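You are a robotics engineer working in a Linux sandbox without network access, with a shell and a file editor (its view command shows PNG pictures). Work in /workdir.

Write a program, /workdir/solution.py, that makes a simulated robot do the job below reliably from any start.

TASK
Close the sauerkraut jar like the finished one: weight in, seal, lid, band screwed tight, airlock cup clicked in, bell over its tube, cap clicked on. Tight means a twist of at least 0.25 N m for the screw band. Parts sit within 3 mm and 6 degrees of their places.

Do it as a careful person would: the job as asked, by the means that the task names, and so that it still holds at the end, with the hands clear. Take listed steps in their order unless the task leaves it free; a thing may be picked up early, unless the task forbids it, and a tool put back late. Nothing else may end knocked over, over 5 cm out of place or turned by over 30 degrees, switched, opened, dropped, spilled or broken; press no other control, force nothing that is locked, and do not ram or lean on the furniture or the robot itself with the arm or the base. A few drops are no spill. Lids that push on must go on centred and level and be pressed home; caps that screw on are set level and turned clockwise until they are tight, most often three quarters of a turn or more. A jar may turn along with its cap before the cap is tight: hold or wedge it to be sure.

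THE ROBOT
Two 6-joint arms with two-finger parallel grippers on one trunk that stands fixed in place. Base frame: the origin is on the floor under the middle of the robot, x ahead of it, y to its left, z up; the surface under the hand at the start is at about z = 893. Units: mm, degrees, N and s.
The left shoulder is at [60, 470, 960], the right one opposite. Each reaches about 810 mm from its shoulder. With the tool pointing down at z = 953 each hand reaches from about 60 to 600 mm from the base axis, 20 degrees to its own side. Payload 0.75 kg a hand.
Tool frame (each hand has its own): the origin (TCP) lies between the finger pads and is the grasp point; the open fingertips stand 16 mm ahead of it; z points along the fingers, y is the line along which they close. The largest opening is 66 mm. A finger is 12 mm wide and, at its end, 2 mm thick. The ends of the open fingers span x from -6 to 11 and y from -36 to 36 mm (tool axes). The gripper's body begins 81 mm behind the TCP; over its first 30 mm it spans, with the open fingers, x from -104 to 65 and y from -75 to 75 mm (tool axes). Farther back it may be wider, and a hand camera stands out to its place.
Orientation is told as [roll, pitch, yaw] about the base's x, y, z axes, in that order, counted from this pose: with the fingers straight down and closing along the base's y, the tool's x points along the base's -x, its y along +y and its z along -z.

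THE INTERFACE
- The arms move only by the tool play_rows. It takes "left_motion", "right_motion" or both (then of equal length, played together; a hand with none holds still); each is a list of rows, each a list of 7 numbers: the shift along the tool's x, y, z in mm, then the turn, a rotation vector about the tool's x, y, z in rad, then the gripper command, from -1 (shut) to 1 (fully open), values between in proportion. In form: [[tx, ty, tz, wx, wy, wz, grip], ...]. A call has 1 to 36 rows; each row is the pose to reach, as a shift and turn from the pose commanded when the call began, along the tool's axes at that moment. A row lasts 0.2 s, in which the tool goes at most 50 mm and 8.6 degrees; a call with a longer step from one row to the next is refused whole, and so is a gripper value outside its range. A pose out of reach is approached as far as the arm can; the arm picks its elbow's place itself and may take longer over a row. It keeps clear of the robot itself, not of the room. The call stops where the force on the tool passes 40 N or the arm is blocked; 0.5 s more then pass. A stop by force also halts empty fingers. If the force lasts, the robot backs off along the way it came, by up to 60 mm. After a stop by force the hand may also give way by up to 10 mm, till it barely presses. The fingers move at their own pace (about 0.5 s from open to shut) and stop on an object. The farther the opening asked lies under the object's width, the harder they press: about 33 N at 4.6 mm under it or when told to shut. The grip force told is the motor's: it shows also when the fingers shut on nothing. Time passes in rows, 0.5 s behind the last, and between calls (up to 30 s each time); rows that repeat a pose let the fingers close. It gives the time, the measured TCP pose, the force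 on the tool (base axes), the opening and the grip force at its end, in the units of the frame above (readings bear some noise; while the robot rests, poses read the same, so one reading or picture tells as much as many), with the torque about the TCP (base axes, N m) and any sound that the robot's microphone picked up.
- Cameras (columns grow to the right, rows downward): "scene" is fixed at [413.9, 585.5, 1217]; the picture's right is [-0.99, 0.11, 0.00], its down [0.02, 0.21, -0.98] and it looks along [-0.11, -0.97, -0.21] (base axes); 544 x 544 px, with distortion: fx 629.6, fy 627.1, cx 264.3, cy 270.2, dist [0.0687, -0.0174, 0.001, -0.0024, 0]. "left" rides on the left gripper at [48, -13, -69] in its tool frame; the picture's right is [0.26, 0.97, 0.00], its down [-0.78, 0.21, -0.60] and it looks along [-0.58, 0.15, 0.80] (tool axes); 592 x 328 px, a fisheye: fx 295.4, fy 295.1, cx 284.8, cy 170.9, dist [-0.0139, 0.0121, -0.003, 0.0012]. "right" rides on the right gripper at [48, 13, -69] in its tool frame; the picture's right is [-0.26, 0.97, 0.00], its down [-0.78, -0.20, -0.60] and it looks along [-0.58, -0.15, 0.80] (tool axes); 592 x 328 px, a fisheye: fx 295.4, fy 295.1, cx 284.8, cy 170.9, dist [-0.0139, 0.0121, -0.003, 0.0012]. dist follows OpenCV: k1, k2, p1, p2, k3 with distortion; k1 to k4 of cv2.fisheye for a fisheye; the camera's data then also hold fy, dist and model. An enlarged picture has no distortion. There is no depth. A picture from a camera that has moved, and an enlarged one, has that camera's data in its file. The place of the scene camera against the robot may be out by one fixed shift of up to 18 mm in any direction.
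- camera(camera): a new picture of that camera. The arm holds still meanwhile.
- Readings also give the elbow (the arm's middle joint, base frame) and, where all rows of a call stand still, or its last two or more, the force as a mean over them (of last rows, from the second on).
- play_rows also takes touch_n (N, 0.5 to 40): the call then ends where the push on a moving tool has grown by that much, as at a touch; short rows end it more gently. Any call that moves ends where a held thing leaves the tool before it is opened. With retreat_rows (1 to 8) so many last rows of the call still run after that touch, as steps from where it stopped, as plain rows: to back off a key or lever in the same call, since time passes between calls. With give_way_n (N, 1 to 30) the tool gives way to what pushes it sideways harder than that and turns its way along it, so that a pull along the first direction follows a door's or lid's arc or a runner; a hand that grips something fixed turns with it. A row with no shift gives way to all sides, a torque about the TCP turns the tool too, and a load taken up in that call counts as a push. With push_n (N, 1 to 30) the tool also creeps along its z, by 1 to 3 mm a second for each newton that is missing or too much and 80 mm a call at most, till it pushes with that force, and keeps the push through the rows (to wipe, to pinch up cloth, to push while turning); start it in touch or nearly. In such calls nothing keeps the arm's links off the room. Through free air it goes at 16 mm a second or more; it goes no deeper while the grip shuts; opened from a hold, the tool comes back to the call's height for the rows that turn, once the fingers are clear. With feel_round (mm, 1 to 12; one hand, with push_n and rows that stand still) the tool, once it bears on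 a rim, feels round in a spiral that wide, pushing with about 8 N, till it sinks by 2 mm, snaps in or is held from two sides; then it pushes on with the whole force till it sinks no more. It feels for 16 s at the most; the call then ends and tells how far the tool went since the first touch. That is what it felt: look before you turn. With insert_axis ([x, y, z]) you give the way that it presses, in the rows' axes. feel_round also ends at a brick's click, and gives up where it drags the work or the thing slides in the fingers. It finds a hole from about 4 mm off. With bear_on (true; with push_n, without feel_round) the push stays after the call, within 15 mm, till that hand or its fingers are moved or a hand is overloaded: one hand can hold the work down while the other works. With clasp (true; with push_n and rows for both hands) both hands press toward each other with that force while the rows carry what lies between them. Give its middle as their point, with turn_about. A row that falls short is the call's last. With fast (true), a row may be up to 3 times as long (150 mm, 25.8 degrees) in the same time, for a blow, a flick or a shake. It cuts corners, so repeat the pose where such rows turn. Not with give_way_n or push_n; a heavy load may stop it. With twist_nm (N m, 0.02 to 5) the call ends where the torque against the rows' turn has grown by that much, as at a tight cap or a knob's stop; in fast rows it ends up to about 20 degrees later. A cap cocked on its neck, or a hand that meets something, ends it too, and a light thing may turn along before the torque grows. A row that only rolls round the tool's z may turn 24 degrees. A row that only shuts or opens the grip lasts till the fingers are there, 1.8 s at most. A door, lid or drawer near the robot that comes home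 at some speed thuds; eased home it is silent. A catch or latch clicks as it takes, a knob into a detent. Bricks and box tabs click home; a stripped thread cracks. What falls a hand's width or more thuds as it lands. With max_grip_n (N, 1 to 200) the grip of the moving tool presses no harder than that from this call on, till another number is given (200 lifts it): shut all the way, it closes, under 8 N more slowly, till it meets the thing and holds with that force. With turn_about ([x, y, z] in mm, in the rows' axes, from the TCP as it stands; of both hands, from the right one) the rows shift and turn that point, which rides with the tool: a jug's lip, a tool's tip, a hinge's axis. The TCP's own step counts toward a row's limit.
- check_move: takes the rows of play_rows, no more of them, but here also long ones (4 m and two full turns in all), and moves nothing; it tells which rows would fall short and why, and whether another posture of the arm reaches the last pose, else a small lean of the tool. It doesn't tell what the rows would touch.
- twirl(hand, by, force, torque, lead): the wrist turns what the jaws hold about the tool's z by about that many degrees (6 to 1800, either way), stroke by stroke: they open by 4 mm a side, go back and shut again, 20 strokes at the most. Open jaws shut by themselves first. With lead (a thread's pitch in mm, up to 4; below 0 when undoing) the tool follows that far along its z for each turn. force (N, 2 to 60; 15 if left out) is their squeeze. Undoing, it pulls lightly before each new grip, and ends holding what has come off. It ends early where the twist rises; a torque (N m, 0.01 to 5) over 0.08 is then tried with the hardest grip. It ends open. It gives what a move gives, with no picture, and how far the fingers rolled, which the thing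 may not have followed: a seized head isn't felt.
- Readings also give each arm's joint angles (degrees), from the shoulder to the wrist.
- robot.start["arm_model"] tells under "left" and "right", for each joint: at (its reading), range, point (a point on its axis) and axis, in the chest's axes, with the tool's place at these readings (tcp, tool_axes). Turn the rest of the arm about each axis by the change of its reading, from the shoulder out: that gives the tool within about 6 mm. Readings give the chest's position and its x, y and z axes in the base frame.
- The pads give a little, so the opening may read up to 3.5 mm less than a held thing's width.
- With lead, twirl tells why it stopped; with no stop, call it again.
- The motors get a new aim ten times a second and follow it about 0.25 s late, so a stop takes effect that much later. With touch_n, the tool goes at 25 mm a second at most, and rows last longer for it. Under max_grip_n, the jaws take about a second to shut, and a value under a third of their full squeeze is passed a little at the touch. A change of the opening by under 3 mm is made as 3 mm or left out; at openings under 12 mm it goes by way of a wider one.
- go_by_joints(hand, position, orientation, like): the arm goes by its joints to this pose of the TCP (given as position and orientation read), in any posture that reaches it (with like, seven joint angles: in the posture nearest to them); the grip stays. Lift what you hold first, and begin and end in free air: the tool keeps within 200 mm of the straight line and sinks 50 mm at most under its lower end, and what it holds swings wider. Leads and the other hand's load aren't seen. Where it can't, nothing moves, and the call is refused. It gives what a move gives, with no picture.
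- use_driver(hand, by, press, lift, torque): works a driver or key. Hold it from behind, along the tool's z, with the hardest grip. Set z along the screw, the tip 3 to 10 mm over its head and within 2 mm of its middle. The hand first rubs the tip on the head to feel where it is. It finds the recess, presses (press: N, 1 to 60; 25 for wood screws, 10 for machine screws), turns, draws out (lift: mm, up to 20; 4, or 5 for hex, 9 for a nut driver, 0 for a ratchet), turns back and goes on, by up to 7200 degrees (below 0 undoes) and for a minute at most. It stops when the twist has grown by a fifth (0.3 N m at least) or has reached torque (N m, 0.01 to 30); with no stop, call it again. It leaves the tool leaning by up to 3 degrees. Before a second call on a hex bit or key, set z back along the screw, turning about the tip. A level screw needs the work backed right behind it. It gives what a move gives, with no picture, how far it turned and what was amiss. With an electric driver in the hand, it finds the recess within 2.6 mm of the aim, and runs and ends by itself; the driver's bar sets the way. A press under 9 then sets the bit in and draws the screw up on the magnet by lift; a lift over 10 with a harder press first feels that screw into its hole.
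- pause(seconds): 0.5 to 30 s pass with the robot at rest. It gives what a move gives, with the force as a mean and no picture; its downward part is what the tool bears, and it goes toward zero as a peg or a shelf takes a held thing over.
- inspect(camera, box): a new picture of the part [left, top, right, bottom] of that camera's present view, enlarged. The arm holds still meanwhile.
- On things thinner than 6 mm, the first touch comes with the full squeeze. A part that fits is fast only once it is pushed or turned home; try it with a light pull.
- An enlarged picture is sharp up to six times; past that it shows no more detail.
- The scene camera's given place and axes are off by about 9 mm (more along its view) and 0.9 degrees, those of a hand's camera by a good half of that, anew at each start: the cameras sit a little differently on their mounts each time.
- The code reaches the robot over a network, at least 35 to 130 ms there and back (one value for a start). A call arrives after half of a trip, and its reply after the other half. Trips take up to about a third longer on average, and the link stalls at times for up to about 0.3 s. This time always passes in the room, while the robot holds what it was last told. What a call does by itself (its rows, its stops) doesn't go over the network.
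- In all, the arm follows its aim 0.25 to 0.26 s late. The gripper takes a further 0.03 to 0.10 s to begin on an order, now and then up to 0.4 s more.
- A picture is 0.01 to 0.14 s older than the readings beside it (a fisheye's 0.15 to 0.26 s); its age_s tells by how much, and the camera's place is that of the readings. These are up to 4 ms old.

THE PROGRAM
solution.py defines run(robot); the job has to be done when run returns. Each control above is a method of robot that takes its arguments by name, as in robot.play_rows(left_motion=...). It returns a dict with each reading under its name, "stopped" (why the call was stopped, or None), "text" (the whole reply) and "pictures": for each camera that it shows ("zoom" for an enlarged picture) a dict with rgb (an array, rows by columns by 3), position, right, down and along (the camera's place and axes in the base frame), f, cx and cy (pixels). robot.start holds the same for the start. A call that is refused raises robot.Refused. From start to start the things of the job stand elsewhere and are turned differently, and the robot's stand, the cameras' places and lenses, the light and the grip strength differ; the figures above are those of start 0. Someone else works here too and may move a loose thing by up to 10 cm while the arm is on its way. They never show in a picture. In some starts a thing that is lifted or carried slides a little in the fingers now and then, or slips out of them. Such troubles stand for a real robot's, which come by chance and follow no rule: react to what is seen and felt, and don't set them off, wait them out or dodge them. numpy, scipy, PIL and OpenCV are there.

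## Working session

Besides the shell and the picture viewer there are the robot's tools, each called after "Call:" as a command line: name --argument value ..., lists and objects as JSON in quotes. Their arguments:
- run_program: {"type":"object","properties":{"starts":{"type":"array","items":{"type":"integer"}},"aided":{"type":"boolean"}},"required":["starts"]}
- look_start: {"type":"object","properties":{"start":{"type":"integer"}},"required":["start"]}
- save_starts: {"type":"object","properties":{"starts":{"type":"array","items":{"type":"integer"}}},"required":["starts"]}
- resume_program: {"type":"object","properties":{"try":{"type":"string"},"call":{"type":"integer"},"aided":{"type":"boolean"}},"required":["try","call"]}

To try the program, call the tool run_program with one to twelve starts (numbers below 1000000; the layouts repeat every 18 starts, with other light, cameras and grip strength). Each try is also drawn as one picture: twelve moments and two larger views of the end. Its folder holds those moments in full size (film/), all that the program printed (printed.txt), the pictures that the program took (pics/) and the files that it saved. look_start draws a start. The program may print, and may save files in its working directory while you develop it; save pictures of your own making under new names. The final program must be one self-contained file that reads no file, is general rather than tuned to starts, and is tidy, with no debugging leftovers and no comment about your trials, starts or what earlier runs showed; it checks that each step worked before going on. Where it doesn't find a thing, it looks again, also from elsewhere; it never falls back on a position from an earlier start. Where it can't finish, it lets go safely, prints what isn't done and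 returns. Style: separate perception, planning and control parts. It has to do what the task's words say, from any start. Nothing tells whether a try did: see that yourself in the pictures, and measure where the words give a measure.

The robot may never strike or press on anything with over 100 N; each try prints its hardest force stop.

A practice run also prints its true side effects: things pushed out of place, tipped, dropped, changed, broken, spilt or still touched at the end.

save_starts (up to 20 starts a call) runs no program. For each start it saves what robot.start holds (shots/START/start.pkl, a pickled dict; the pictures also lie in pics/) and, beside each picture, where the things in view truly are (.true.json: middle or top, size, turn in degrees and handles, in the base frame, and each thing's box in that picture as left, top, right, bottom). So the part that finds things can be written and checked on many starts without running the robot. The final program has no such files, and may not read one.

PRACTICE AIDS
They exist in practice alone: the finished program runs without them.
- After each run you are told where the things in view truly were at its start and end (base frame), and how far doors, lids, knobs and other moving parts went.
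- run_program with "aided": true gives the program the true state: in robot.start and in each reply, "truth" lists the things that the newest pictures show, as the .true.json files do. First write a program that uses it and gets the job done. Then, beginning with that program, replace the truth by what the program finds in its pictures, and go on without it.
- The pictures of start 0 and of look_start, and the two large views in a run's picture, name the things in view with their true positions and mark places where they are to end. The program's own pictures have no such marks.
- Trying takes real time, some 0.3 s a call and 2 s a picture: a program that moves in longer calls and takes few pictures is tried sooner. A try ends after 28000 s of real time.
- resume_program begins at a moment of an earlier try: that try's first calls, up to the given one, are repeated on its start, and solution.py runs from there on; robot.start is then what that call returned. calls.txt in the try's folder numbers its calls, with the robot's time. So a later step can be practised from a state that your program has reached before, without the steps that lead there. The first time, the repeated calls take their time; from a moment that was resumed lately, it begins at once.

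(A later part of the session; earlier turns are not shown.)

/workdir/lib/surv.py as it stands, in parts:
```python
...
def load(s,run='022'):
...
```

View /workdir/runs/075_start148/film.png

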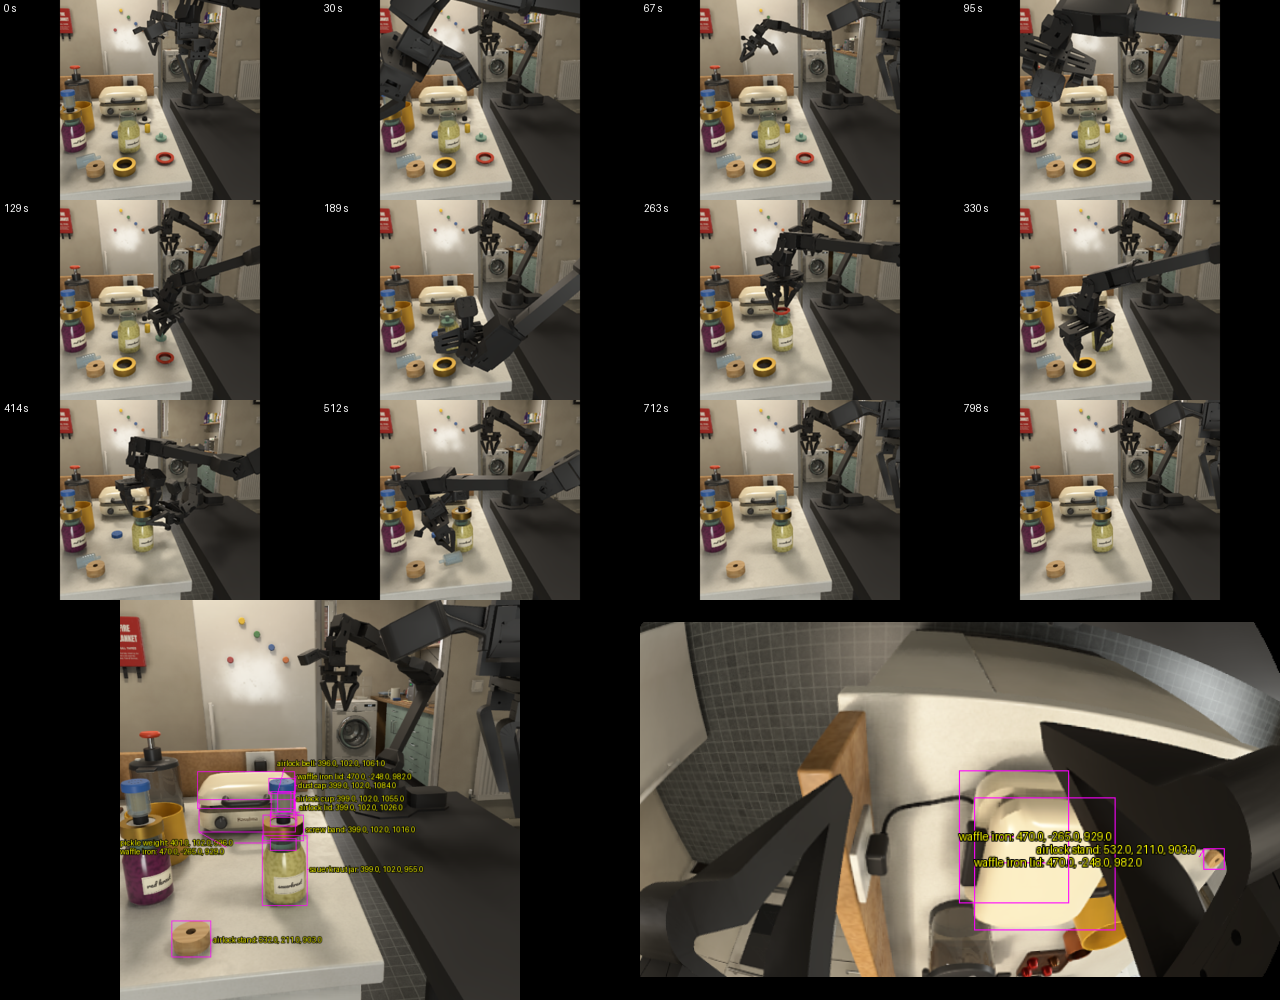

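```bash
cd /workdir && sed -n 1,140p src/b_models.py
```

```text
# ================================================================ what the things look like

SHAPES = {
    "weight": [Shape([(0, 0), (17.7, 0), (20.5, 3), (20.5, 10), (6, 10), (7.5, 24), (6, 26), (0, 26)], "mint")],
    "seal": [Shape([(18.35, 0), (19.5, 0), (21.5, 3), (21.5, 7), (27, 7), (27, 9.5), (18.35, 9.5)], "red")],
    "lid": [Shape([(5.25, 0), (15, 0), (17.5, 3), (17.5, 5), (27, 5), (27, 8), (10.9, 8), (10.9, 22), (6.7, 22),
                   (5.25, 20.5)], ["white"] * 6 + ["black"] * 4)],
    "band": [Shape([(29.2, 0), (31.1, 0), (31.1, 19), (21, 19), (21, 17), (29.2, 17)], "gold")],
    "cup": [Shape([(0, 0), (3.3, 0), (5, 4), (5, 15.1), (14.8, 15.1), (17, 19), (17, 65), (14.8, 65), (14.8, 19), (5, 19),
                   (5, 52.5), (0, 52.5)], "ice", clear=True)],
    "bell": [Shape([(8.7, 0), (10.45, 0), (10.45, 28), (9, 31), (0, 31), (0, 29), (7.5, 29), (7.5, 1.2)], "yellow")],
    "cap": [Shape([(0, 0), (20.2, 0), (20.2, 9.95), (19, 12.5), (0, 12.5)], "blue")],
    "stand": [Shape([(6, 0), (24, 0), (24, 21), (6, 21)], "wood")],
    "jar": [Shape([(0, 0), (31, 0), (34.7, 4), (34.7, 70.5), (27.2, 91), (0, 91)], "kraut"),
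            Shape([(22.25, 91), (27, 91), (27, 125), (22.25, 125)], "glass", clear=True)],
}

# The height of each part's foot over the table in the closed jar.
SEATS = {"weight": 91.0, "seal": 118.0, "lid": 122.5, "band": 113.5, "cup": 129.3, "bell": 153.0, "cap": 185.0}
# The same for parts that are set on but not yet screwed or pressed home.
RESTS = {**SEATS, "seal": 123.0, "band": 119.0, "cup": 130.3, "cap": 186.0}
# The weight is let go this far over its seat, where the fingers still have room to open in the jar's neck.
DROPS = {"weight": 6.0}
# Parts that are tall enough to land on their side or upside down when they fall.
TALL = ("cup", "bell")
# How far aside (mm) and askew (degrees) a part that is set on may appear and still be in its place.
SEAT_PLAY = {"weight": (6, 10), "seal": (4.5, 12), "lid": (4.5, 12), "band": (4.5, 7), "cup": (4.5, 7), "bell": (8, 14),
             "cap": (4.5, 7)}
# Through the cup's wall the bell has no colour.
SUNK_BELL = [Shape(SHAPES["bell"][0].corners, "glass")]
SHAPES["finished jar"] = [Shape(SHAPES["jar"][0].corners, "purple"), SHAPES["jar"][1]] + [
    SHAPES[name][0].raised(SEATS[name]) for name in ("lid", "band", "cup", "cap")]

# hue range (degrees), saturation range, value range
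COLOURS = {
    "red": ((-14, 16), (0.45, 1), (0.08, 1)),
    "mint": ((115, 175), (0.14, 0.6), (0.12, 1)),
    "blue": ((205, 232), (0.45, 1), (0.12, 1)),
    "yellow": ((36, 58), (0.55, 1), (0.25, 1)),
    "gold": ((28, 54), (0.5, 1), (0.08, 1)),
    "wood": ((18, 40), (0.33, 0.7), (0.2, 1)),
    "kraut": ((48, 75), (0.25, 0.8), (0.15, 1)),
    "purple": ((305, 345), (0.4, 1), (0.05, 1)),
    "ice": ((170, 230), (0.07, 0.4), (0.25, 1)),
    "black": (None, (0, 0.5), (0, 0.27)),
    "white": (None, (0, 0.2), (0.4, 1)),
    "glass": (None, (0, 1), (0, 1)),
    "table": (None, (0, 0.2), (0.42, 1)),
    "bright": (None, (0, 1), (0.42, 1)),
    "coloured": (None, (0.36, 1), (0.2, 1)),
}

# The patch of colour that gives each thing away: colour, height of its middle, radius.
PATCHES = {"weight": ("mint", 12, 21), "seal": ("red", 7, 28), "cap": ("blue", 9, 21), "band": ("gold", 13, 33),
           "bell": ("yellow", 17, 13), "lid": ("black", 16, 12), "stand": ("wood", 14, 26), "jar": ("kraut", 55, 38),
           "cup": ("ice", 17, 22), "finished jar": ("purple", 45, 36)}

# One finger in the tool's frame, y counted outward from its pad.
FINGER_OUTLINE = np.array([(13.7, 14.2, -12), (7.9, 1.05, 17.4), (8.0, 0, 16), (-1.65, -0.1, 15.8), (-12.7, 3, -15)])
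FINGER_BLOCK = np.array([(8.2, 0, 16), (-1.8, 0, 16), (8.2, 2, 16), (-1.8, 2, 16), (25, 6, -52), (-31, 6, -52),
                         (30, 27, -45), (-35, 27, -45), (30, 27, -80), (-35, 27, -80), (30, 7, -80), (-35, 7, -80)])
FINGERTIPS = np.array([3.2, 0.0, 16.0])
PAD = np.array([3.0, 0.0, 12.0])
FULL_OPENING = 66.0


def both_fingers(points, opening):
    """Finger points on either side of the tool."""
    return [(points + (0, opening / 2, 0)) * (1, side, 1) for side in (1, -1)]


def box_points(x, y, z, spacing=16):
    """Points on the faces of a box."""
    sides = [np.linspace(low, high, int(np.ceil((high - low) / spacing)) + 1) for low, high in (x, y, z)]
    grid = np.stack(np.meshgrid(*sides), -1).reshape(-1, 3)
    return grid[np.any((grid == grid.min(0)) | (grid == grid.max(0)), axis=1)]


# The gripper behind its fingers: rail, camera, bracket and motor.
HAND_POINTS = np.concatenate([
    box_points((-27, 29), (-75, 75), (-111, -81)), box_points((36, 66), (-27, 27), (-95, -66)),
    box_points((-104, -30), (-24, 24), (-125, -95)), box_points((-118, -60), (-24, 24), (-145, -108), 24),
    box_points((-35, 35), (-35, 35), (-230, -111), 24)])
FINGER_POINTS = np.concatenate([
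    box_points((-1.8 - 0.38 * d, 8.2 + 0.24 * d), (0.1 * d, 1.5 + 0.44 * min(d, 58)), (16 - d, 16 - d), 12)
    for d in (0, 6, 13, 21, 30, 40, 52, 65, 80)])

# The waffle iron, from the middle of its handle with x to the front: body, dial and handle.
HANDLE_HEIGHT = 88.0
HANDLE_LINE = np.array([(0, y) for y in range(-38, 39, 2)] + [(x, y) for x in range(-34, -7, 2) for y in (-46, 46)]
                       + [(-2.5, -43.5), (-2.5, 43.5)])
WAFFLE_IRON = [box_points(*sides, 500) for sides in (
    ((-230, -40), (-108, 108), (0, 108)), ((-40, -24), (-72, -44), (22, 50)), ((-7, 7), (-52, 52), (81, 95)),
    ((-40, 0), (-52, -40), (81, 95)), ((-40, 0), (40, 52), (81, 95)))]
```

```bash
cd /workdir && grep -n -A14 "grasp bell" runs/076_start149/out.txt | cut -c1-220 | head -60; ls shots | head -30; python3 - <<'EOF'
import json,glob
f=sorted(glob.glob('/workdir/shots/*/pics/*.true.json'))[0]
for t in json.load(open(f)):
    if any(k in t['name'] for k in ('bell','cup','cap','weight')): print(t)
EOF
```

```text
187:[352] grasp bell 14.9 right 42.0
188-[356] aim bell [ 0.95 -0.74  0.11] tilt 0.33 sup 0.9 0.9 130 [0.26 0.25 0.19]
189-[358] aim bell [ 0.31 -0.5   0.1 ] tilt 0.22 sup 0.92 0.92 175 [0.14 0.14 0.11]
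190-[363] grip 0.19 19.6 9.9
191-[365] load bell [-0.15  0.06  0.2 ] turned 0.08 sup 0.98 0.98 106 w 19.6
192-[367] aim jar [-0.09  0.02 -0.89] tilt 0.43 sup 0.86 0.61 106 [0.2  0.28 0.29]
193-[369] load bell [ 0.05  0.07 -0.01] turned 0.24 sup 0.75 0.79 106 w 19.6
194-[371] aim jar [-0.78  1.27  0.63] tilt 0.24 sup 0.88 0.66 120 [0.12 0.15 0.16]
195-[377] lined up bell [ 0.41 -0.37  1.07]
196-[378] load bell [-0.02 -0.16 -0.02] turned 0.42 sup 0.9 0.91 106 w 19.6
197-[384] load bell [0.   0.04 0.01] turned 0.04 sup 0.48 0.58 106 w 19.6
198-[384] lowered bell 175.3 [ 0.02 -0.74 -0.08] 0.39
199-[384] release bell [ 0.02 -0.74 -0.08]
200-[388] seat bell [-0.45  0.06 -1.1 ] 0.16 1.0 0.99 134
201-[388] CHECKPOINT 7 388
0
1
10
11
12
13
14
15
16
17
2
20
24
3
35
38
4
42
5
6
60
7
8
9Traceback (most recent call last):
  File "<stdin>", line 4, in <module>
  File "<stdin>", line 4, in <genexpr>
TypeError: string indices must be integers, not 'str'
```

```bash
cd /workdir && cp good_075.py solution.py && cmp good_075.py solution.py
```

```text
(no output)
```

Call:
run_program --starts '[154,155,156,157,158,159,160,161,162,163,164,165]'

```text
start 154: the program ran to its end; ended at 857 s after 528 calls; force stops 0; side effects: none; picture: runs/084_start154/film.png
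truly, at the start (base frame, mm): sauerkraut jar middle [380.0, 34.0, 955.0], turned -81.0 degrees; pickle weight middle [312.0, 118.0, 906.0], turned -121.0 degrees; jar seal middle [496.0, -176.0, 898.0], turned 155.0 degrees; airlock lid middle [617.0, 68.0, 904.0], turned -172.0 degrees; airlock bell middle [333.0, -102.0, 908.0], turned -73.0 degrees; screw band middle [497.0, -29.0, 902.0], turned 111.0 degrees; airlock cup middle [400.0, 126.0, 910.0], turned 97.0 degrees; dust cap middle [594.0, 140.0, 899.0], turned 171.0 degrees; waffle iron lid middle [470.0, -348.0, 982.0], turned to -0.0 degrees (shut 0.0, open 100.0); airlock stand middle [532.0, 110.0, 903.0], turned -180.0 degrees; waffle iron dial middle [528.0, -262.0, 929.0], turned to 0.0 degrees (shut 0.0, open 90.0); waffle iron middle [470.0, -365.0, 929.0], turned -180.0 degrees; finished kraut jar middle [620.0, -30.0, 992.0], turned -135.0 degrees; batter jug middle [634.0, -159.0, 943.0], turned 110.0 degrees
truly, at the end (base frame, mm): sauerkraut jar middle [345.0, 47.0, 955.0], turned -78.0 degrees; pickle weight middle [346.0, 48.0, 996.0], turned -117.0 degrees; airlock lid middle [346.0, 47.0, 1026.0], turned 4.0 degrees; airlock bell middle [345.0, 48.0, 1061.0], turned -94.0 degrees; screw band middle [345.0, 47.0, 1016.0], turned 146.0 degrees; airlock cup middle [346.0, 47.0, 1055.0], turned 82.0 degrees; dust cap middle [346.0, 47.0, 1084.0], turned 96.0 degrees; waffle iron lid middle [470.0, -348.0, 982.0], turned to -0.0 degrees (shut 0.0, open 100.0); waffle iron middle [470.0, -365.0, 929.0], turned -180.0 degrees; waffle iron dial middle [528.0, -262.0, 929.0], turned to 0.0 degrees (shut 0.0, open 90.0)
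truly, parts that move: waffle iron lid turns from 0 (shut) to 100 (open) degrees: -0 at the start, -0 to -0 on the way, -0 at the end; waffle iron dial turns from 0 (shut) to 90 (open) degrees: 0 at the start, 0 to 0 on the way, 0 at the end; top baking drawer slides from 0 (shut) to 392 (open) mm: 0 at the start, 0 to 0 on the way, 0 at the end; vacuum pump knob slides from 0 (shut) to 26 (open) mm: -0 at the start, -0 to -0 on the way, -0 at the end; vacuum canister lid turns from 0 (shut) to 102 (open) degrees: -0 at the start, -0 to -0 on the way, -0 at the end; vacuum release button slides from 0 (shut) to 3 (open) mm: -0 at the start, -0 to -0 on the way, -0 at the end; coffee mill crank turns from 0 (shut) to 360 (open) degrees: -0 at the start, -0 to -0 on the way, -0 at the end; second baking drawer slides from 0 (shut) to 392 (open) mm: 0 at the start, 0 to 0 on the way, 0 at the end
lid on: the lid did not go straight down
cap clicked on: the cap did not go straight down
The jar is closed.

start 155: the program ran to its end; ended at 822 s after 502 calls; force stops 0; side effects: none; picture: runs/084_start155/film.png
truly, at the start (base frame, mm): sauerkraut jar middle [437.0, 88.0, 955.0], turned -8.0 degrees; pickle weight middle [341.0, 231.0, 906.0], turned 122.0 degrees; jar seal middle [364.0, -12.0, 898.0], turned -28.0 degrees; airlock lid middle [329.0, 134.0, 904.0], turned -137.0 degrees; airlock bell middle [348.0, -117.0, 908.0], turned 21.0 degrees; screw band middle [453.0, 215.0, 902.0], turned 162.0 degrees; airlock cup middle [542.0, 168.0, 910.0], turned 97.0 degrees; dust cap middle [448.0, 5.0, 899.0], turned -176.0 degrees; waffle iron lid middle [470.0, -248.0, 982.0], turned to -0.0 degrees (shut 0.0, open 100.0); airlock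 stand middle [532.0, 210.0, 903.0], turned -180.0 degrees; waffle iron middle [470.0, -265.0, 929.0], turned -180.0 degrees; finished kraut jar middle [620.0, 70.0, 992.0], turned -135.0 degrees; vacuum pump knob middle [700.0, -340.0, 1099.0], slid to -0.0 (shut 0.0, open 26.0); vacuum canister lid middle [700.0, -333.0, 1042.0], turned to -0.0 degrees (shut 0.0, open 102.0); waffle iron dial middle [528.0, -162.0, 929.0], turned to 0.0 degrees (shut 0.0, open 90.0)
truly, at the end (base frame, mm): sauerkraut jar middle [414.0, 99.0, 955.0], turned -5.0 degrees; pickle weight middle [413.0, 99.0, 996.0], turned 121.0 degrees; jar seal middle [414.0, 99.0, 1016.0], turned -8.0 degrees; airlock lid middle [414.0, 99.0, 1026.0], turned -128.0 degrees; airlock bell middle [412.0, 99.0, 1061.0], turned 40.0 degrees; screw band middle [414.0, 99.0, 1016.0], turned -155.0 degrees; airlock cup middle [414.0, 99.0, 1055.0], turned 48.0 degrees; dust cap middle [414.0, 99.0, 1084.0], turned 113.0 degrees; waffle iron lid middle [470.0, -248.0, 982.0], turned to -0.0 degrees (shut 0.0, open 100.0); waffle iron middle [470.0, -265.0, 929.0], turned -180.0 degrees; airlock stand middle [532.0, 211.0, 903.0], turned 180.0 degrees
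truly, parts that move: waffle iron lid turns from 0 (shut) to 100 (open) degrees: -0 at the start, -0 to -0 on the way, -0 at the end; vacuum pump knob slides from 0 (shut) to 26 (open) mm: -0 at the start, -0 to -0 on the way, -0 at the end; vacuum canister lid turns from 0 (shut) to 102 (open) degrees: -0 at the start, -0 to -0 on the way, -0 at the end; waffle iron dial turns from 0 (shut) to 90 (open) degrees: 0 at the start, 0 to 0 on the way, 0 at the end; top baking drawer slides from 0 (shut) to 392 (open) mm: 0 at the start, 0 to 0 on the way, 0 at the end; coffee mill crank turns from 0 (shut) to 360 (open) degrees: -0 at the start, -0 to -0 on the way, -0 at the end; vacuum release button slides from 0 (shut) to 3 (open) mm: -0 at the start, -0 to -0 on the way, -0 at the end
The jar is closed.

start 156: the program ran to its end; ended at 867 s after 480 calls; force stops 0; side effects: none; picture: runs/084_start156/film.png
truly, at the start (base frame, mm): sauerkraut jar middle [446.0, 12.0, 955.0], turned 82.0 degrees; pickle weight middle [355.0, 102.0, 906.0], turned -177.0 degrees; jar seal middle [348.0, -53.0, 898.0], turned 174.0 degrees; airlock lid middle [461.0, -153.0, 904.0], turned -159.0 degrees; airlock bell middle [363.0, -187.0, 908.0], turned 40.0 degrees; screw band middle [450.0, 129.0, 902.0], turned 78.0 degrees; airlock cup middle [535.0, 35.0, 910.0], turned -5.0 degrees; dust cap middle [458.0, -70.0, 899.0], turned 149.0 degrees; waffle iron lid middle [470.0, -349.0, 982.0], turned to -0.0 degrees (shut 0.0, open 100.0); waffle iron dial middle [528.0, -263.0, 929.0], turned to 0.0 degrees (shut 0.0, open 90.0); waffle iron middle [470.0, -366.0, 929.0], turned 180.0 degrees; airlock stand middle [532.0, 110.0, 903.0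], turned 180.0 degrees; finished kraut jar middle [620.0, -30.0, 992.0], turned -135.0 degrees; batter jug middle [634.0, -159.0, 943.0], turned 110.0 degrees
truly, at the end (base frame, mm): sauerkraut jar middle [369.0, 71.0, 955.0], turned 93.0 degrees; pickle weight middle [370.0, 73.0, 996.0], turned -125.0 degrees; airlock lid middle [370.0, 71.0, 1026.0], turned -74.0 degrees; airlock bell middle [371.0, 70.0, 1061.0], turned 100.0 degrees; screw band middle [369.0, 71.0, 1016.0], turned -86.0 degrees; airlock cup middle [370.0, 71.0, 1055.0], turned -141.0 degrees; dust cap middle [370.0, 71.0, 1084.0], turned -165.0 degrees; waffle iron lid middle [470.0, -349.0, 982.0], turned to -0.0 degrees (shut 0.0, open 100.0); waffle iron middle [470.0, -366.0, 929.0], turned 180.0 degrees; waffle iron dial middle [528.0, -263.0, 929.0], turned to 0.0 degrees (shut 0.0, open 90.0)
truly, parts that move: waffle iron lid turns from 0 (shut) to 100 (open) degrees: -0 at the start, -0 to -0 on the way, -0 at the end; waffle iron dial turns from 0 (shut) to 90 (open) degrees: 0 at the start, 0 to 0 on the way, 0 at the end; top baking drawer slides from 0 (shut) to 392 (open) mm: 0 at the start, 0 to 0 on the way, 0 at the end; vacuum pump knob slides from 0 (shut) to 26 (open) mm: -0 at the start, -0 to -0 on the way, -0 at the end; vacuum canister lid turns from 0 (shut) to 102 (open) degrees: -0 at the start, -0 to -0 on the way, -0 at the end; vacuum release button slides from 0 (shut) to 3 (open) mm: -0 at the start, -0 to -0 on the way, -0 at the end; coffee mill crank turns from 0 (shut) to 360 (open) degrees: -0 at the start, -0 to -0 on the way, -0 at the end
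cup clicked in: the cup is not where it was
The jar is closed.

start 157: the program ran to its end; ended at 766 s after 477 calls; force stops 0; side effects: none; picture: runs/084_start157/film.png
truly, at the start (base frame, mm): sauerkraut jar middle [428.0, 112.0, 955.0], turned 109.0 degrees; pickle weight middle [493.0, -53.0, 906.0], turned -89.0 degrees; jar seal middle [387.0, -97.0, 898.0], turned 34.0 degrees; airlock lid middle [319.0, 87.0, 904.0], turned -44.0 degrees; airlock bell middle [343.0, -27.0, 908.0], turned -2.0 degrees; screw band middle [455.0, 212.0, 902.0], turned -168.0 degrees; airlock cup middle [630.0, 168.0, 910.0], turned -3.0 degrees; dust cap middle [517.0, 16.0, 899.0], turned 13.0 degrees; waffle iron lid middle [470.0, -248.0, 982.0], turned to -0.0 degrees (shut 0.0, open 100.0); airlock stand middle [532.0, 210.0, 903.0], turned -180.0 degrees; waffle iron dial middle [528.0, -162.0, 929.0], turned to 0.0 degrees (shut 0.0, open 90.0); waffle iron middle [470.0, -265.0, 929.0], turned -180.0 degrees; finished kraut jar middle [620.0, 70.0, 992.0], turned -135.0 degrees; batter jug middle [634.0, -59.0, 943.0], turned 110.0 degrees
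truly, at the end (base frame, mm): sauerkraut jar middle [433.0, 112.0, 955.0], turned 102.0 degrees; pickle weight middle [434.0, 112.0, 996.0], turned -94.0 degrees; jar seal middle [433.0, 111.0, 1016.0], turned 35.0 degrees; airlock lid middle [433.0, 112.0, 1026.0], turned -52.0 degrees; airlock bell middle [434.0, 111.0, 1061.0], turned 21.0 degrees; screw band middle [433.0, 112.0, 1016.0], turned 173.0 degrees; airlock cup middle [433.0, 112.0, 1055.0], turned -177.0 degrees; dust cap middle [433.0, 112.0, 1084.0], turned -28.0 degrees; waffle iron lid middle [470.0, -248.0, 982.0], turned to -0.0 degrees (shut 0.0, open 100.0); waffle iron middle [470.0, -265.0, 929.0], turned -180.0 degrees; airlock stand middle [532.0, 210.0, 903.0], turned -180.0 degrees
truly, parts that move: waffle iron lid turns from 0 (shut) to 100 (open) degrees: -0 at the start, -0 to -0 on the way, -0 at the end; waffle iron dial turns from 0 (shut) to 90 (open) degrees: 0 at the start, 0 to 0 on the way, 0 at the end; top baking drawer slides from 0 (shut) to 392 (open) mm: 0 at the start, 0 to 0 on the way, 0 at the end; vacuum pump knob slides from 0 (shut) to 26 (open) mm: -0 at the start, -0 to -0 on the way, -0 at the end; vacuum canister lid turns from 0 (shut) to 102 (open) degrees: -0 at the start, -0 to -0 on the way, -0 at the end; vacuum release button slides from 0 (shut) to 3 (open) mm: -0 at the start, -0 to -0 on the way, -0 at the end; coffee mill crank turns from 0 (shut) to 360 (open) degrees: -0 at the start, -0 to -0 on the way, -0 at the end; second baking drawer slides from 0 (shut) to 392 (open) mm: 0 at the start, 0 to 0 on the way, 0 at the end
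cup clicked in: the cup did not go straight down
The jar is closed.

start 158: the program ran to its end; ended at 820 s after 518 calls; force stops 0; side effects: none; picture: runs/084_start158/film.png
truly, at the start (base frame, mm): sauerkraut jar middle [420.0, 82.0, 955.0], turned 88.0 degrees; pickle weight middle [339.0, -7.0, 906.0], turned 37.0 degrees; jar seal middle [311.0, 150.0, 898.0], turned -153.0 degrees; airlock lid middle [449.0, -68.0, 904.0], turned -100.0 degrees; airlock bell middle [307.0, -105.0, 908.0], turned 6.0 degrees; screw band middle [410.0, 207.0, 902.0], turned 129.0 degrees; airlock cup middle [514.0, 79.0, 910.0], turned 133.0 degrees; dust cap middle [434.0, 8.0, 899.0], turned 177.0 degrees; waffle iron lid middle [470.0, -248.0, 982.0], turned to -0.0 degrees (shut 0.0, open 100.0); airlock stand middle [532.0, 210.0, 903.0], turned -180.0 degrees; waffle iron middle [470.0, -265.0, 929.0], turned -180.0 degrees; finished kraut jar middle [620.0, 70.0, 992.0], turned -135.0 degrees; vacuum pump knob middle [700.0, -340.0, 1099.0], slid to -0.0 (shut 0.0, open 26.0); vacuum canister lid middle [700.0, -333.0, 1042.0], turned to -0.0 degrees (shut 0.0, open 102.0); waffle iron dial middle [528.0, -162.0, 929.0], turned to 0.0 degrees (shut 0.0, open 90.0)
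truly, at the end (base frame, mm): sauerkraut jar middle [407.0, 94.0, 955.0], turned 90.0 degrees; pickle weight middle [408.0, 93.0, 996.0], turned 7.0 degrees; jar seal middle [407.0, 94.0, 1016.0], turned -124.0 degrees; airlock lid middle [406.0, 93.0, 1026.0], turned -126.0 degrees; airlock bell middle [406.0, 93.0, 1061.0], turned 27.0 degrees; screw band middle [407.0, 94.0, 1016.0], turned -84.0 degrees; airlock cup middle [406.0, 93.0, 1055.0], turned 104.0 degrees; dust cap middle [406.0, 93.0, 1084.0], turned 106.0 degrees; waffle iron lid middle [470.0, -248.0, 982.0], turned to -0.0 degrees (shut 0.0, open 100.0); waffle iron middle [470.0, -265.0, 929.0], turned -180.0 degrees; airlock stand middle [532.0, 210.0, 903.0], turned -180.0 degrees
truly, parts that move: waffle iron lid turns from 0 (shut) to 100 (open) degrees: -0 at the start, -0 to -0 on the way, -0 at the end; vacuum pump knob slides from 0 (shut) to 26 (open) mm: -0 at the start, -0 to -0 on the way, -0 at the end; vacuum canister lid turns from 0 (shut) to 102 (open) degrees: -0 at the start, -0 to -0 on the way, -0 at the end; waffle iron dial turns from 0 (shut) to 90 (open) degrees: 0 at the start, 0 to 0 on the way, 0 at the end; top baking drawer slides from 0 (shut) to 392 (open) mm: 0 at the start, 0 to 0 on the way, 0 at the end; vacuum release button slides from 0 (shut) to 3 (open) mm: -0 at the start, -0 to -0 on the way, -0 at the end; coffee mill crank turns from 0 (shut) to 360 (open) degrees: -0 at the start, -0 to -0 on the way, -0 at the end; second baking drawer slides from 0 (shut) to 392 (open) mm: 0 at the start, 0 to 0 on the way, 0 at the end
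The jar is closed.

start 159: the program ran to its end; ended at 766 s after 471 calls; force stops 0; side effects: none; picture: runs/084_start159/film.png
truly, at the start (base frame, mm): sauerkraut jar middle [503.0, -129.0, 955.0], turned 84.0 degrees; pickle weight middle [488.0, -294.0, 906.0], turned 152.0 degrees; jar seal middle [311.0, 54.0, 898.0], turned 124.0 degrees; airlock lid middle [375.0, -223.0, 904.0], turned -121.0 degrees; airlock bell middle [514.0, -46.0, 908.0], turned -80.0 degrees; screw band middle [422.0, 41.0, 902.0], turned -123.0 degrees; airlock cup middle [396.0, -46.0, 910.0], turned -107.0 degrees; dust cap middle [373.0, -114.0, 899.0], turned -86.0 degrees; waffle iron lid middle [470.0, -449.0, 982.0], turned to -0.0 degrees (shut 0.0, open 100.0); waffle iron dial middle [528.0, -363.0, 929.0], turned to 0.0 degrees (shut 0.0, open 90.0); airlock stand middle [532.0, 10.0, 903.0], turned 180.0 degrees; finished kraut jar middle [620.0, -130.0, 992.0], turned -135.0 degrees; waffle iron middle [470.0, -466.0, 929.0], turned 180.0 degrees; batter jug middle [634.0, -259.0, 943.0], turned 110.0 degrees
truly, at the end (base frame, mm): sauerkraut jar middle [464.0, -194.0, 955.0], turned 81.0 degrees; pickle weight middle [464.0, -193.0, 996.0], turned -151.0 degrees; jar seal middle [463.0, -194.0, 1016.0], turned 90.0 degrees; airlock lid middle [463.0, -194.0, 1026.0], turned -123.0 degrees; airlock bell middle [463.0, -194.0, 1061.0], turned -90.0 degrees; screw band middle [464.0, -194.0, 1016.0], turned -27.0 degrees; airlock cup middle [463.0, -194.0, 1055.0], turned -176.0 degrees; dust cap middle [463.0, -194.0, 1084.0], turned -70.0 degrees; waffle iron lid middle [470.0, -449.0, 982.0], turned to -0.0 degrees (shut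 0.0, open 100.0); waffle iron middle [470.0, -466.0, 929.0], turned 180.0 degrees; waffle iron dial middle [528.0, -363.0, 929.0], turned to 0.0 degrees (shut 0.0, open 90.0)
truly, parts that move: waffle iron lid turns from 0 (shut) to 100 (open) degrees: -0 at the start, -0 to -0 on the way, -0 at the end; waffle iron dial turns from 0 (shut) to 90 (open) degrees: 0 at the start, 0 to 0 on the way, 0 at the end; top baking drawer slides from 0 (shut) to 392 (open) mm: 0 at the start, 0 to 0 on the way, 0 at the end; vacuum pump knob slides from 0 (shut) to 26 (open) mm: -0 at the start, -0 to -0 on the way, -0 at the end; vacuum canister lid turns from 0 (shut) to 102 (open) degrees: -0 at the start, -0 to -0 on the way, -0 at the end; coffee mill crank turns from 0 (shut) to 360 (open) degrees: -0 at the start, -0 to -0 on the way, -0 at the end; vacuum release button slides from 0 (shut) to 3 (open) mm: -0 at the start, -0 to -0 on the way, -0 at the end; second baking drawer slides from 0 (shut) to 392 (open) mm: 0 at the start, 0 to 0 on the way, 0 at the end
weight in: the weight is not where it was
The jar is closed.

start 160: the program ran to its end; ended at 1039 s after 611 calls; force stops 0; side effects: none; picture: runs/084_start160/film.png
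truly, at the start (base frame, mm): sauerkraut jar middle [450.0, 5.0, 955.0], turned -135.0 degrees; pickle weight middle [344.0, -33.0, 906.0], turned 85.0 degrees; jar seal middle [358.0, -101.0, 898.0], turned 177.0 degrees; airlock lid middle [477.0, -196.0, 904.0], turned -69.0 degrees; airlock bell middle [393.0, -167.0, 908.0], turned -29.0 degrees; screw band middle [430.0, 129.0, 902.0], turned 180.0 degrees; airlock cup middle [640.0, 147.0, 910.0], turned 88.0 degrees; dust cap middle [478.0, -85.0, 899.0], turned -171.0 degrees; waffle iron lid middle [470.0, -348.0, 982.0], turned to -0.0 degrees (shut 0.0, open 100.0); airlock stand middle [532.0, 110.0, 903.0], turned -180.0 degrees; waffle iron dial middle [528.0, -262.0, 929.0], turned to 0.0 degrees (shut 0.0, open 90.0); waffle iron middle [470.0, -365.0, 929.0], turned -180.0 degrees; finished kraut jar middle [620.0, -30.0, 992.0], turned -135.0 degrees; batter jug middle [634.0, -159.0, 943.0], turned 110.0 degrees
truly, at the end (base frame, mm): sauerkraut jar middle [348.0, -50.0, 955.0], turned -164.0 degrees; pickle weight middle [350.0, -49.0, 996.0], turned 45.0 degrees; jar seal middle [348.0, -50.0, 1016.0], turned 127.0 degrees; airlock lid middle [349.0, -51.0, 1026.0], turned 69.0 degrees; airlock bell middle [350.0, -50.0, 1061.0], turned 12.0 degrees; screw band middle [348.0, -50.0, 1016.0], turned -64.0 degrees; airlock cup middle [349.0, -51.0, 1055.0], turned 116.0 degrees; dust cap middle [349.0, -51.0, 1084.0], turned -173.0 degrees; waffle iron lid middle [470.0, -348.0, 982.0], turned to -0.0 degrees (shut 0.0, open 100.0); waffle iron middle [470.0, -365.0, 929.0], turned -180.0 degrees; waffle iron dial middle [528.0, -262.0, 929.0], turned to 0.0 degrees (shut 0.0, open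 90.0)
truly, parts that move: waffle iron lid turns from 0 (shut) to 100 (open) degrees: -0 at the start, -0 to -0 on the way, -0 at the end; waffle iron dial turns from 0 (shut) to 90 (open) degrees: 0 at the start, 0 to 0 on the way, 0 at the end; top baking drawer slides from 0 (shut) to 392 (open) mm: 0 at the start, 0 to 0 on the way, 0 at the end; vacuum pump knob slides from 0 (shut) to 26 (open) mm: -0 at the start, -0 to -0 on the way, -0 at the end; vacuum canister lid turns from 0 (shut) to 102 (open) degrees: -0 at the start, -0 to -0 on the way, -0 at the end; coffee mill crank turns from 0 (shut) to 360 (open) degrees: -0 at the start, -0 to -0 on the way, -0 at the end; vacuum release button slides from 0 (shut) to 3 (open) mm: -0 at the start, -0 to -0 on the way, -0 at the end; second baking drawer slides from 0 (shut) to 392 (open) mm: 0 at the start, 0 to 0 on the way, 0 at the end
weight in: the jar is not where it was
weight in: the weight does not lie in its place
lid on: the lid slipped out of the fingers
cup clicked in: the cup has shifted in the fingers
cap clicked on: the cap did not go straight down
cap clicked on: the cap can't be brought to the jar in this grip
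The jar is closed.

start 161: the program ran to its end; ended at 768 s after 478 calls; force stops 0; side effects: none; picture: runs/084_start161/film.png
truly, at the start (base frame, mm): sauerkraut jar middle [427.0, 35.0, 955.0], turned 99.0 degrees; pickle weight middle [504.0, -157.0, 906.0], turned 23.0 degrees; jar seal middle [334.0, -1.0, 898.0], turned -134.0 degrees; airlock lid middle [359.0, -136.0, 904.0], turned 136.0 degrees; airlock bell middle [439.0, -238.0, 908.0], turned -47.0 degrees; screw band middle [671.0, 75.0, 902.0], turned -92.0 degrees; airlock cup middle [404.0, 146.0, 910.0], turned 93.0 degrees; dust cap middle [490.0, -61.0, 899.0], turned -171.0 degrees; waffle iron lid middle [470.0, -348.0, 982.0], turned to -0.0 degrees (shut 0.0, open 100.0); airlock stand middle [532.0, 110.0, 903.0], turned -180.0 degrees; waffle iron dial middle [528.0, -262.0, 929.0], turned to 0.0 degrees (shut 0.0, open 90.0); waffle iron middle [470.0, -365.0, 929.0], turned -180.0 degrees; finished kraut jar middle [620.0, -30.0, 992.0], turned -135.0 degrees; batter jug middle [634.0, -159.0, 943.0], turned 110.0 degrees
truly, at the end (base frame, mm): sauerkraut jar middle [366.0, 75.0, 955.0], turned 95.0 degrees; pickle weight middle [367.0, 76.0, 996.0], turned 111.0 degrees; jar seal middle [366.0, 75.0, 1016.0], turned 180.0 degrees; airlock lid middle [366.0, 76.0, 1026.0], turned -168.0 degrees; airlock bell middle [366.0, 77.0, 1061.0], turned 26.0 degrees; screw band middle [366.0, 75.0, 1016.0], turned 65.0 degrees; airlock cup middle [366.0, 76.0, 1055.0], turned 83.0 degrees; dust cap middle [366.0, 76.0, 1084.0], turned -123.0 degrees; waffle iron lid middle [470.0, -348.0, 982.0], turned to -0.0 degrees (shut 0.0, open 100.0);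 waffle iron middle [470.0, -365.0, 929.0], turned -180.0 degrees; waffle iron dial middle [528.0, -262.0, 929.0], turned to 0.0 degrees (shut 0.0, open 90.0)
truly, parts that move: waffle iron lid turns from 0 (shut) to 100 (open) degrees: -0 at the start, -0 to -0 on the way, -0 at the end; waffle iron dial turns from 0 (shut) to 90 (open) degrees: 0 at the start, 0 to 0 on the way, 0 at the end; top baking drawer slides from 0 (shut) to 392 (open) mm: 0 at the start, 0 to 0 on the way, 0 at the end; vacuum pump knob slides from 0 (shut) to 26 (open) mm: -0 at the start, -0 to -0 on the way, -0 at the end; vacuum canister lid turns from 0 (shut) to 102 (open) degrees: -0 at the start, -0 to -0 on the way, -0 at the end; vacuum release button slides from 0 (shut) to 3 (open) mm: -0 at the start, -0 to -0 on the way, -0 at the end; coffee mill crank turns from 0 (shut) to 360 (open) degrees: -0 at the start, -0 to -0 on the way, -0 at the end
The jar is closed.

start 162: the program ran to its end; ended at 878 s after 542 calls; force stops 0; side effects: none; picture: runs/084_start162/film.png
truly, at the start (base frame, mm): sauerkraut jar middle [480.0, -112.0, 955.0], turned 111.0 degrees; pickle weight middle [347.0, -34.0, 906.0], turned 177.0 degrees; jar seal middle [332.0, -145.0, 898.0], turned -82.0 degrees; airlock lid middle [413.0, -291.0, 904.0], turned 121.0 degrees; airlock bell middle [407.0, -53.0, 908.0], turned 25.0 degrees; screw band middle [455.0, 27.0, 902.0], turned 176.0 degrees; airlock cup middle [546.0, -32.0, 910.0], turned 84.0 degrees; dust cap middle [414.0, -195.0, 899.0], turned 171.0 degrees; waffle iron lid middle [470.0, -448.0, 982.0], turned to -0.0 degrees (shut 0.0, open 100.0); waffle iron dial middle [528.0, -362.0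, 929.0], turned to 0.0 degrees (shut 0.0, open 90.0); waffle iron middle [470.0, -465.0, 929.0], turned -180.0 degrees; finished kraut jar middle [620.0, -130.0, 992.0], turned -135.0 degrees; airlock stand middle [532.0, 10.0, 903.0], turned 180.0 degrees; batter jug middle [634.0, -259.0, 943.0], turned 110.0 degrees
truly, at the end (base frame, mm): sauerkraut jar middle [422.0, -117.0, 955.0], turned 106.0 degrees; pickle weight middle [420.0, -117.0, 996.0], turned 152.0 degrees; airlock lid middle [422.0, -116.0, 1026.0], turned -135.0 degrees; airlock bell middle [422.0, -117.0, 1061.0], turned 110.0 degrees; screw band middle [422.0, -117.0, 1016.0], turned 19.0 degrees; airlock cup middle [422.0, -116.0, 1055.0], turned -170.0 degrees; dust cap middle [422.0, -116.0, 1084.0], turned -167.0 degrees; waffle iron lid middle [470.0, -448.0, 982.0], turned to -0.0 degrees (shut 0.0, open 100.0); waffle iron middle [470.0, -465.0, 929.0], turned -180.0 degrees; waffle iron dial middle [528.0, -362.0, 929.0], turned to 0.0 degrees (shut 0.0, open 90.0)
truly, parts that move: waffle iron lid turns from 0 (shut) to 100 (open) degrees: -0 at the start, -0 to -0 on the way, -0 at the end; waffle iron dial turns from 0 (shut) to 90 (open) degrees: 0 at the start, 0 to 0 on the way, 0 at the end; top baking drawer slides from 0 (shut) to 392 (open) mm: 0 at the start, 0 to 0 on the way, 0 at the end; vacuum pump knob slides from 0 (shut) to 26 (open) mm: -0 at the start, -0 to -0 on the way, -0 at the end; vacuum canister lid turns from 0 (shut) to 102 (open) degrees: -0 at the start, -0 to -0 on the way, -0 at the end; vacuum release button slides from 0 (shut) to 3 (open) mm: -0 at the start, -0 to -0 on the way, -0 at the end; second baking drawer slides from 0 (shut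) to 392 (open) mm: 0 at the start, 0 to 0 on the way, 0 at the end
lid on: the lid is not where it was
cup clicked in: there is no way to take the cup
The jar is closed.

start 163: the program ran to its end; ended at 775 s after 457 calls; force stops 0; side effects: none; picture: runs/084_start163/film.png
truly, at the start (base frame, mm): sauerkraut jar middle [412.0, -3.0, 955.0], turned 83.0 degrees; pickle weight middle [330.0, 132.0, 906.0], turned -16.0 degrees; jar seal middle [308.0, 40.0, 898.0], turned 1.0 degrees; airlock lid middle [342.0, -183.0, 904.0], turned -178.0 degrees; airlock bell middle [506.0, -183.0, 908.0], turned -15.0 degrees; screw band middle [438.0, 106.0, 902.0], turned 167.0 degrees; airlock cup middle [544.0, 17.0, 910.0], turned -14.0 degrees; dust cap middle [401.0, -82.0, 899.0], turned -171.0 degrees; waffle iron lid middle [470.0, -349.0, 982.0], turned to -0.0 degrees (shut 0.0, open 100.0); airlock stand middle [532.0, 110.0, 903.0], turned 180.0 degrees; waffle iron dial middle [528.0, -263.0, 929.0], turned to 0.0 degrees (shut 0.0, open 90.0); waffle iron middle [470.0, -366.0, 929.0], turned 180.0 degrees; finished kraut jar middle [620.0, -30.0, 992.0], turned -135.0 degrees; batter jug middle [634.0, -159.0, 943.0], turned 110.0 degrees
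truly, at the end (base frame, mm): sauerkraut jar middle [345.0, 119.0, 955.0], turned 81.0 degrees; pickle weight middle [346.0, 118.0, 996.0], turned 16.0 degrees; jar seal middle [345.0, 118.0, 1016.0], turned -58.0 degrees; airlock lid middle [345.0, 119.0, 1026.0], turned -119.0 degrees; airlock bell middle [345.0, 120.0, 1061.0], turned 91.0 degrees; screw band middle [345.0, 119.0, 1016.0], turned 48.0 degrees; airlock cup middle [345.0, 119.0, 1055.0], turned 165.0 degrees; dust cap middle [345.0, 119.0, 1084.0], turned -178.0 degrees; waffle iron lid middle [470.0, -349.0, 982.0], turned to -0.0 degrees (shut 0.0, open 100.0); waffle iron middle [470.0, -366.0, 929.0], turned 180.0 degrees; waffle iron dial middle [528.0, -263.0, 929.0], turned to 0.0 degrees (shut 0.0, open 90.0)
truly, parts that move: waffle iron lid turns from 0 (shut) to 100 (open) degrees: -0 at the start, -0 to -0 on the way, -0 at the end; waffle iron dial turns from 0 (shut) to 90 (open) degrees: 0 at the start, 0 to 0 on the way, 0 at the end; top baking drawer slides from 0 (shut) to 392 (open) mm: 0 at the start, 0 to 0 on the way, 0 at the end; vacuum pump knob slides from 0 (shut) to 26 (open) mm: -0 at the start, -0 to -0 on the way, -0 at the end; vacuum canister lid turns from 0 (shut) to 102 (open) degrees: -0 at the start, -0 to -0 on the way, -0 at the end; vacuum release button slides from 0 (shut) to 3 (open) mm: -0 at the start, -0 to -0 on the way, -0 at the end; coffee mill crank turns from 0 (shut) to 360 (open) degrees: -0 at the start, -0 to -0 on the way, -0 at the end; second baking drawer slides from 0 (shut) to 392 (open) mm: 0 at the start, 0 to 0 on the way, 0 at the end
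The jar is closed.

start 164: the program ran to its end; ended at 903 s after 559 calls; force stops 0; side effects: none; picture: runs/084_start164/film.png
truly, at the start (base frame, mm): sauerkraut jar middle [474.0, 123.0, 955.0], turned -103.0 degrees; pickle weight middle [414.0, 32.0, 906.0], turned 76.0 degrees; jar seal middle [445.0, -48.0, 898.0], turned -55.0 degrees; airlock lid middle [629.0, -13.0, 904.0], turned 102.0 degrees; airlock bell middle [347.0, 107.0, 908.0], turned 0.0 degrees; screw band middle [370.0, 182.0, 902.0], turned -134.0 degrees; airlock cup middle [578.0, 337.0, 910.0], turned -103.0 degrees; dust cap middle [499.0, 21.0, 899.0], turned -137.0 degrees; airlock stand middle [440.0, 242.0, 903.0], turned -135.0 degrees; finished kraut jar middle [601.0, 205.0, 992.0], turned -90.0 degrees
truly, at the end (base frame, mm): sauerkraut jar middle [434.0, 125.0, 955.0], turned -96.0 degrees; pickle weight middle [435.0, 124.0, 996.0], turned 40.0 degrees; jar seal middle [434.0, 125.0, 1016.0], turned -40.0 degrees; airlock lid middle [433.0, 125.0, 1026.0], turned 88.0 degrees; airlock bell middle [432.0, 124.0, 1061.0], turned 10.0 degrees; screw band middle [434.0, 125.0, 1016.0], turned 13.0 degrees; airlock cup middle [433.0, 125.0, 1055.0], turned 99.0 degrees; dust cap middle [433.0, 125.0, 1084.0], turned 155.0 degrees; airlock stand middle [440.0, 242.0, 903.0], turned -135.0 degrees
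truly, parts that move: waffle iron dial turns from 0 (shut) to 90 (open) degrees: 0 at the start, 0 to 0 on the way, 0 at the end; waffle iron lid turns from 0 (shut) to 100 (open) degrees: -0 at the start, -0 to -0 on the way, -0 at the end; top baking drawer slides from 0 (shut) to 392 (open) mm: 0 at the start, 0 to 0 on the way, 0 at the end; vacuum pump knob slides from 0 (shut) to 26 (open) mm: -0 at the start, -0 to -0 on the way, -0 at the end; vacuum canister lid turns from 0 (shut) to 102 (open) degrees: -0 at the start, -0 to -0 on the way, -0 at the end; second baking drawer slides from 0 (shut) to 392 (open) mm: 0 at the start, 0 to 0 on the way, 0 at the end
weight in: the fingers did not get hold of the weight
weight in: the jar is not where it was
The jar is closed.

start 165: the program ran to its end; ended at 715 s after 458 calls; force stops 0; side effects: none; picture: runs/084_start165/film.png
truly, at the start (base frame, mm): sauerkraut jar middle [422.0, 113.0, 955.0], turned -100.0 degrees; pickle weight middle [326.0, 250.0, 906.0], turned -129.0 degrees; jar seal middle [331.0, 138.0, 898.0], turned -113.0 degrees; airlock lid middle [383.0, -54.0, 904.0], turned -52.0 degrees; airlock bell middle [478.0, -59.0, 908.0], turned 94.0 degrees; screw band middle [441.0, 209.0, 902.0], turned -158.0 degrees; airlock cup middle [660.0, 183.0, 910.0], turned -98.0 degrees; dust cap middle [427.0, 27.0, 899.0], turned 156.0 degrees; waffle iron lid middle [470.0, -249.0, 982.0], turned to -0.0 degrees (shut 0.0, open 100.0); waffle iron dial middle [528.0, -163.0, 929.0], turned to 0.0 degrees (shut 0.0, open 90.0); airlock stand middle [532.0, 210.0, 903.0], turned 180.0 degrees; waffle iron middle [470.0, -266.0, 929.0], turned 180.0 degrees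; finished kraut jar middle [620.0, 70.0, 992.0], turned -135.0 degrees; batter jug middle [634.0, -59.0, 943.0], turned 110.0 degrees
truly, at the end (base frame, mm): sauerkraut jar middle [421.0, 113.0, 955.0], turned -107.0 degrees; pickle weight middle [423.0, 113.0, 996.0], turned -140.0 degrees; jar seal middle [421.0, 113.0, 1016.0], turned -107.0 degrees; airlock lid middle [421.0, 113.0, 1026.0], turned -46.0 degrees; airlock bell middle [420.0, 112.0, 1061.0], turned 70.0 degrees; screw band middle [421.0, 113.0, 1016.0], turned 4.0 degrees; airlock cup middle [421.0, 113.0, 1055.0], turned 127.0 degrees; dust cap middle [421.0, 113.0, 1084.0], turned 87.0 degrees; waffle iron lid middle [470.0, -249.0, 982.0], turned to -0.0 degrees (shut 0.0, open 100.0); waffle iron middle [470.0, -266.0, 929.0], turned 180.0 degrees; airlock stand middle [532.0, 210.0, 903.0], turned 180.0 degrees
truly, parts that move: waffle iron lid turns from 0 (shut) to 100 (open) degrees: -0 at the start, -0 to -0 on the way, -0 at the end; waffle iron dial turns from 0 (shut) to 90 (open) degrees: 0 at the start, 0 to 0 on the way, 0 at the end; top baking drawer slides from 0 (shut) to 392 (open) mm: 0 at the start, 0 to 0 on the way, 0 at the end; vacuum pump knob slides from 0 (shut) to 26 (open) mm: -0 at the start, -0 to -0 on the way, -0 at the end; vacuum canister lid turns from 0 (shut) to 102 (open) degrees: -0 at the start, -0 to -0 on the way, -0 at the end; vacuum release button slides from 0 (shut) to 3 (open) mm: -0 at the start, -0 to -0 on the way, -0 at the end; coffee mill crank turns from 0 (shut) to 360 (open) degrees: -0 at the start, -0 to -0 on the way, -0 at the end; second baking drawer slides from 0 (shut) to 392 (open) mm: 0 at the start, 0 to 0 on the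 way, 0 at the end
The jar is closed.
```

```bash
cd /workdir; cmp good_075.py solution.py && echo same; ls runs/084_start160/pics | grep png | sed -n 45,125p | tr '\n' ' '; echo; ls runs/084_start164/pics | grep png | sed -n 40,110p | tr '\n' ' '
```

```text
same
067_zoom.png 069_right.png 071_zoom.png 072_zoom.png 074_right.png 075_zoom.png 076_zoom.png 077_zoom.png 078_zoom.png 081_right.png 082_zoom.png 083_zoom.png 086_right.png 087_zoom.png 088_zoom.png 089_zoom.png 091_right.png 092_zoom.png 093_zoom.png 094_zoom.png 096_zoom.png 097_zoom.png 099_right.png 100_zoom.png 101_zoom.png 102_zoom.png 106_zoom.png 111_zoom.png 113_zoom.png 127_zoom.png 129_zoom.png 131_zoom.png 132_left.png 134_zoom.png 136_zoom.png 137_zoom.png 138_left.png 147_zoom.png 150_zoom.png 155_zoom.png 158_zoom.png 159_zoom.png 160_left.png 162_left.png 166_right.png 168_zoom.png 170_zoom.png 171_zoom.png 175_zoom.png 176_zoom.png 179_left.png 182_right.png 185_zoom.png 188_zoom.png 190_zoom.png 200_zoom.png 202_zoom.png 205_zoom.png 207_zoom.png 210_zoom.png 213_zoom.png 218_zoom.png 222_zoom.png 225_zoom.png 231_zoom.png 233_zoom.png 235_zoom.png 238_zoom.png 245_zoom.png 247_zoom.png 253_zoom.png 256_zoom.png 258_zoom.png 280_zoom.png 285_zoom.png 302_zoom.png 308_zoom.png 310_zoom.png 327_right.png 329_right.png 331_zoom.png 
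055_left.png 056_zoom.png 057_zoom.png 058_zoom.png 059_zoom.png 060_zoom.png 065_right.png 067_zoom.png 069_zoom.png 071_zoom.png 072_zoom.png 073_zoom.png 075_zoom.png 076_zoom.png 077_zoom.png 079_right.png 080_zoom.png 081_zoom.png 084_right.png 085_zoom.png 086_zoom.png 088_right.png 091_right.png 093_right.png 094_zoom.png 095_zoom.png 096_zoom.png 097_zoom.png 098_zoom.png 101_right.png 102_zoom.png 103_zoom.png 104_zoom.png 105_zoom.png 106_zoom.png 110_zoom.png 115_zoom.png 118_zoom.png 139_left.png 143_left.png 147_zoom.png 150_zoom.png 153_zoom.png 166_zoom.png 168_zoom.png 169_zoom.png 171_left.png 173_left.png 177_left.png 179_left.png 181_left.png 183_left.png 185_left.png 188_left.png 190_left.png 192_left.png 196_right.png 198_right.png 200_right.png 202_right.png 204_right.png 207_right.png 209_right.png 213_zoom.png 216_zoom.png 220_zoom.png 222_zoom.png 224_zoom.png 232_zoom.png 235_zoom.png 239_zoom.png 
```

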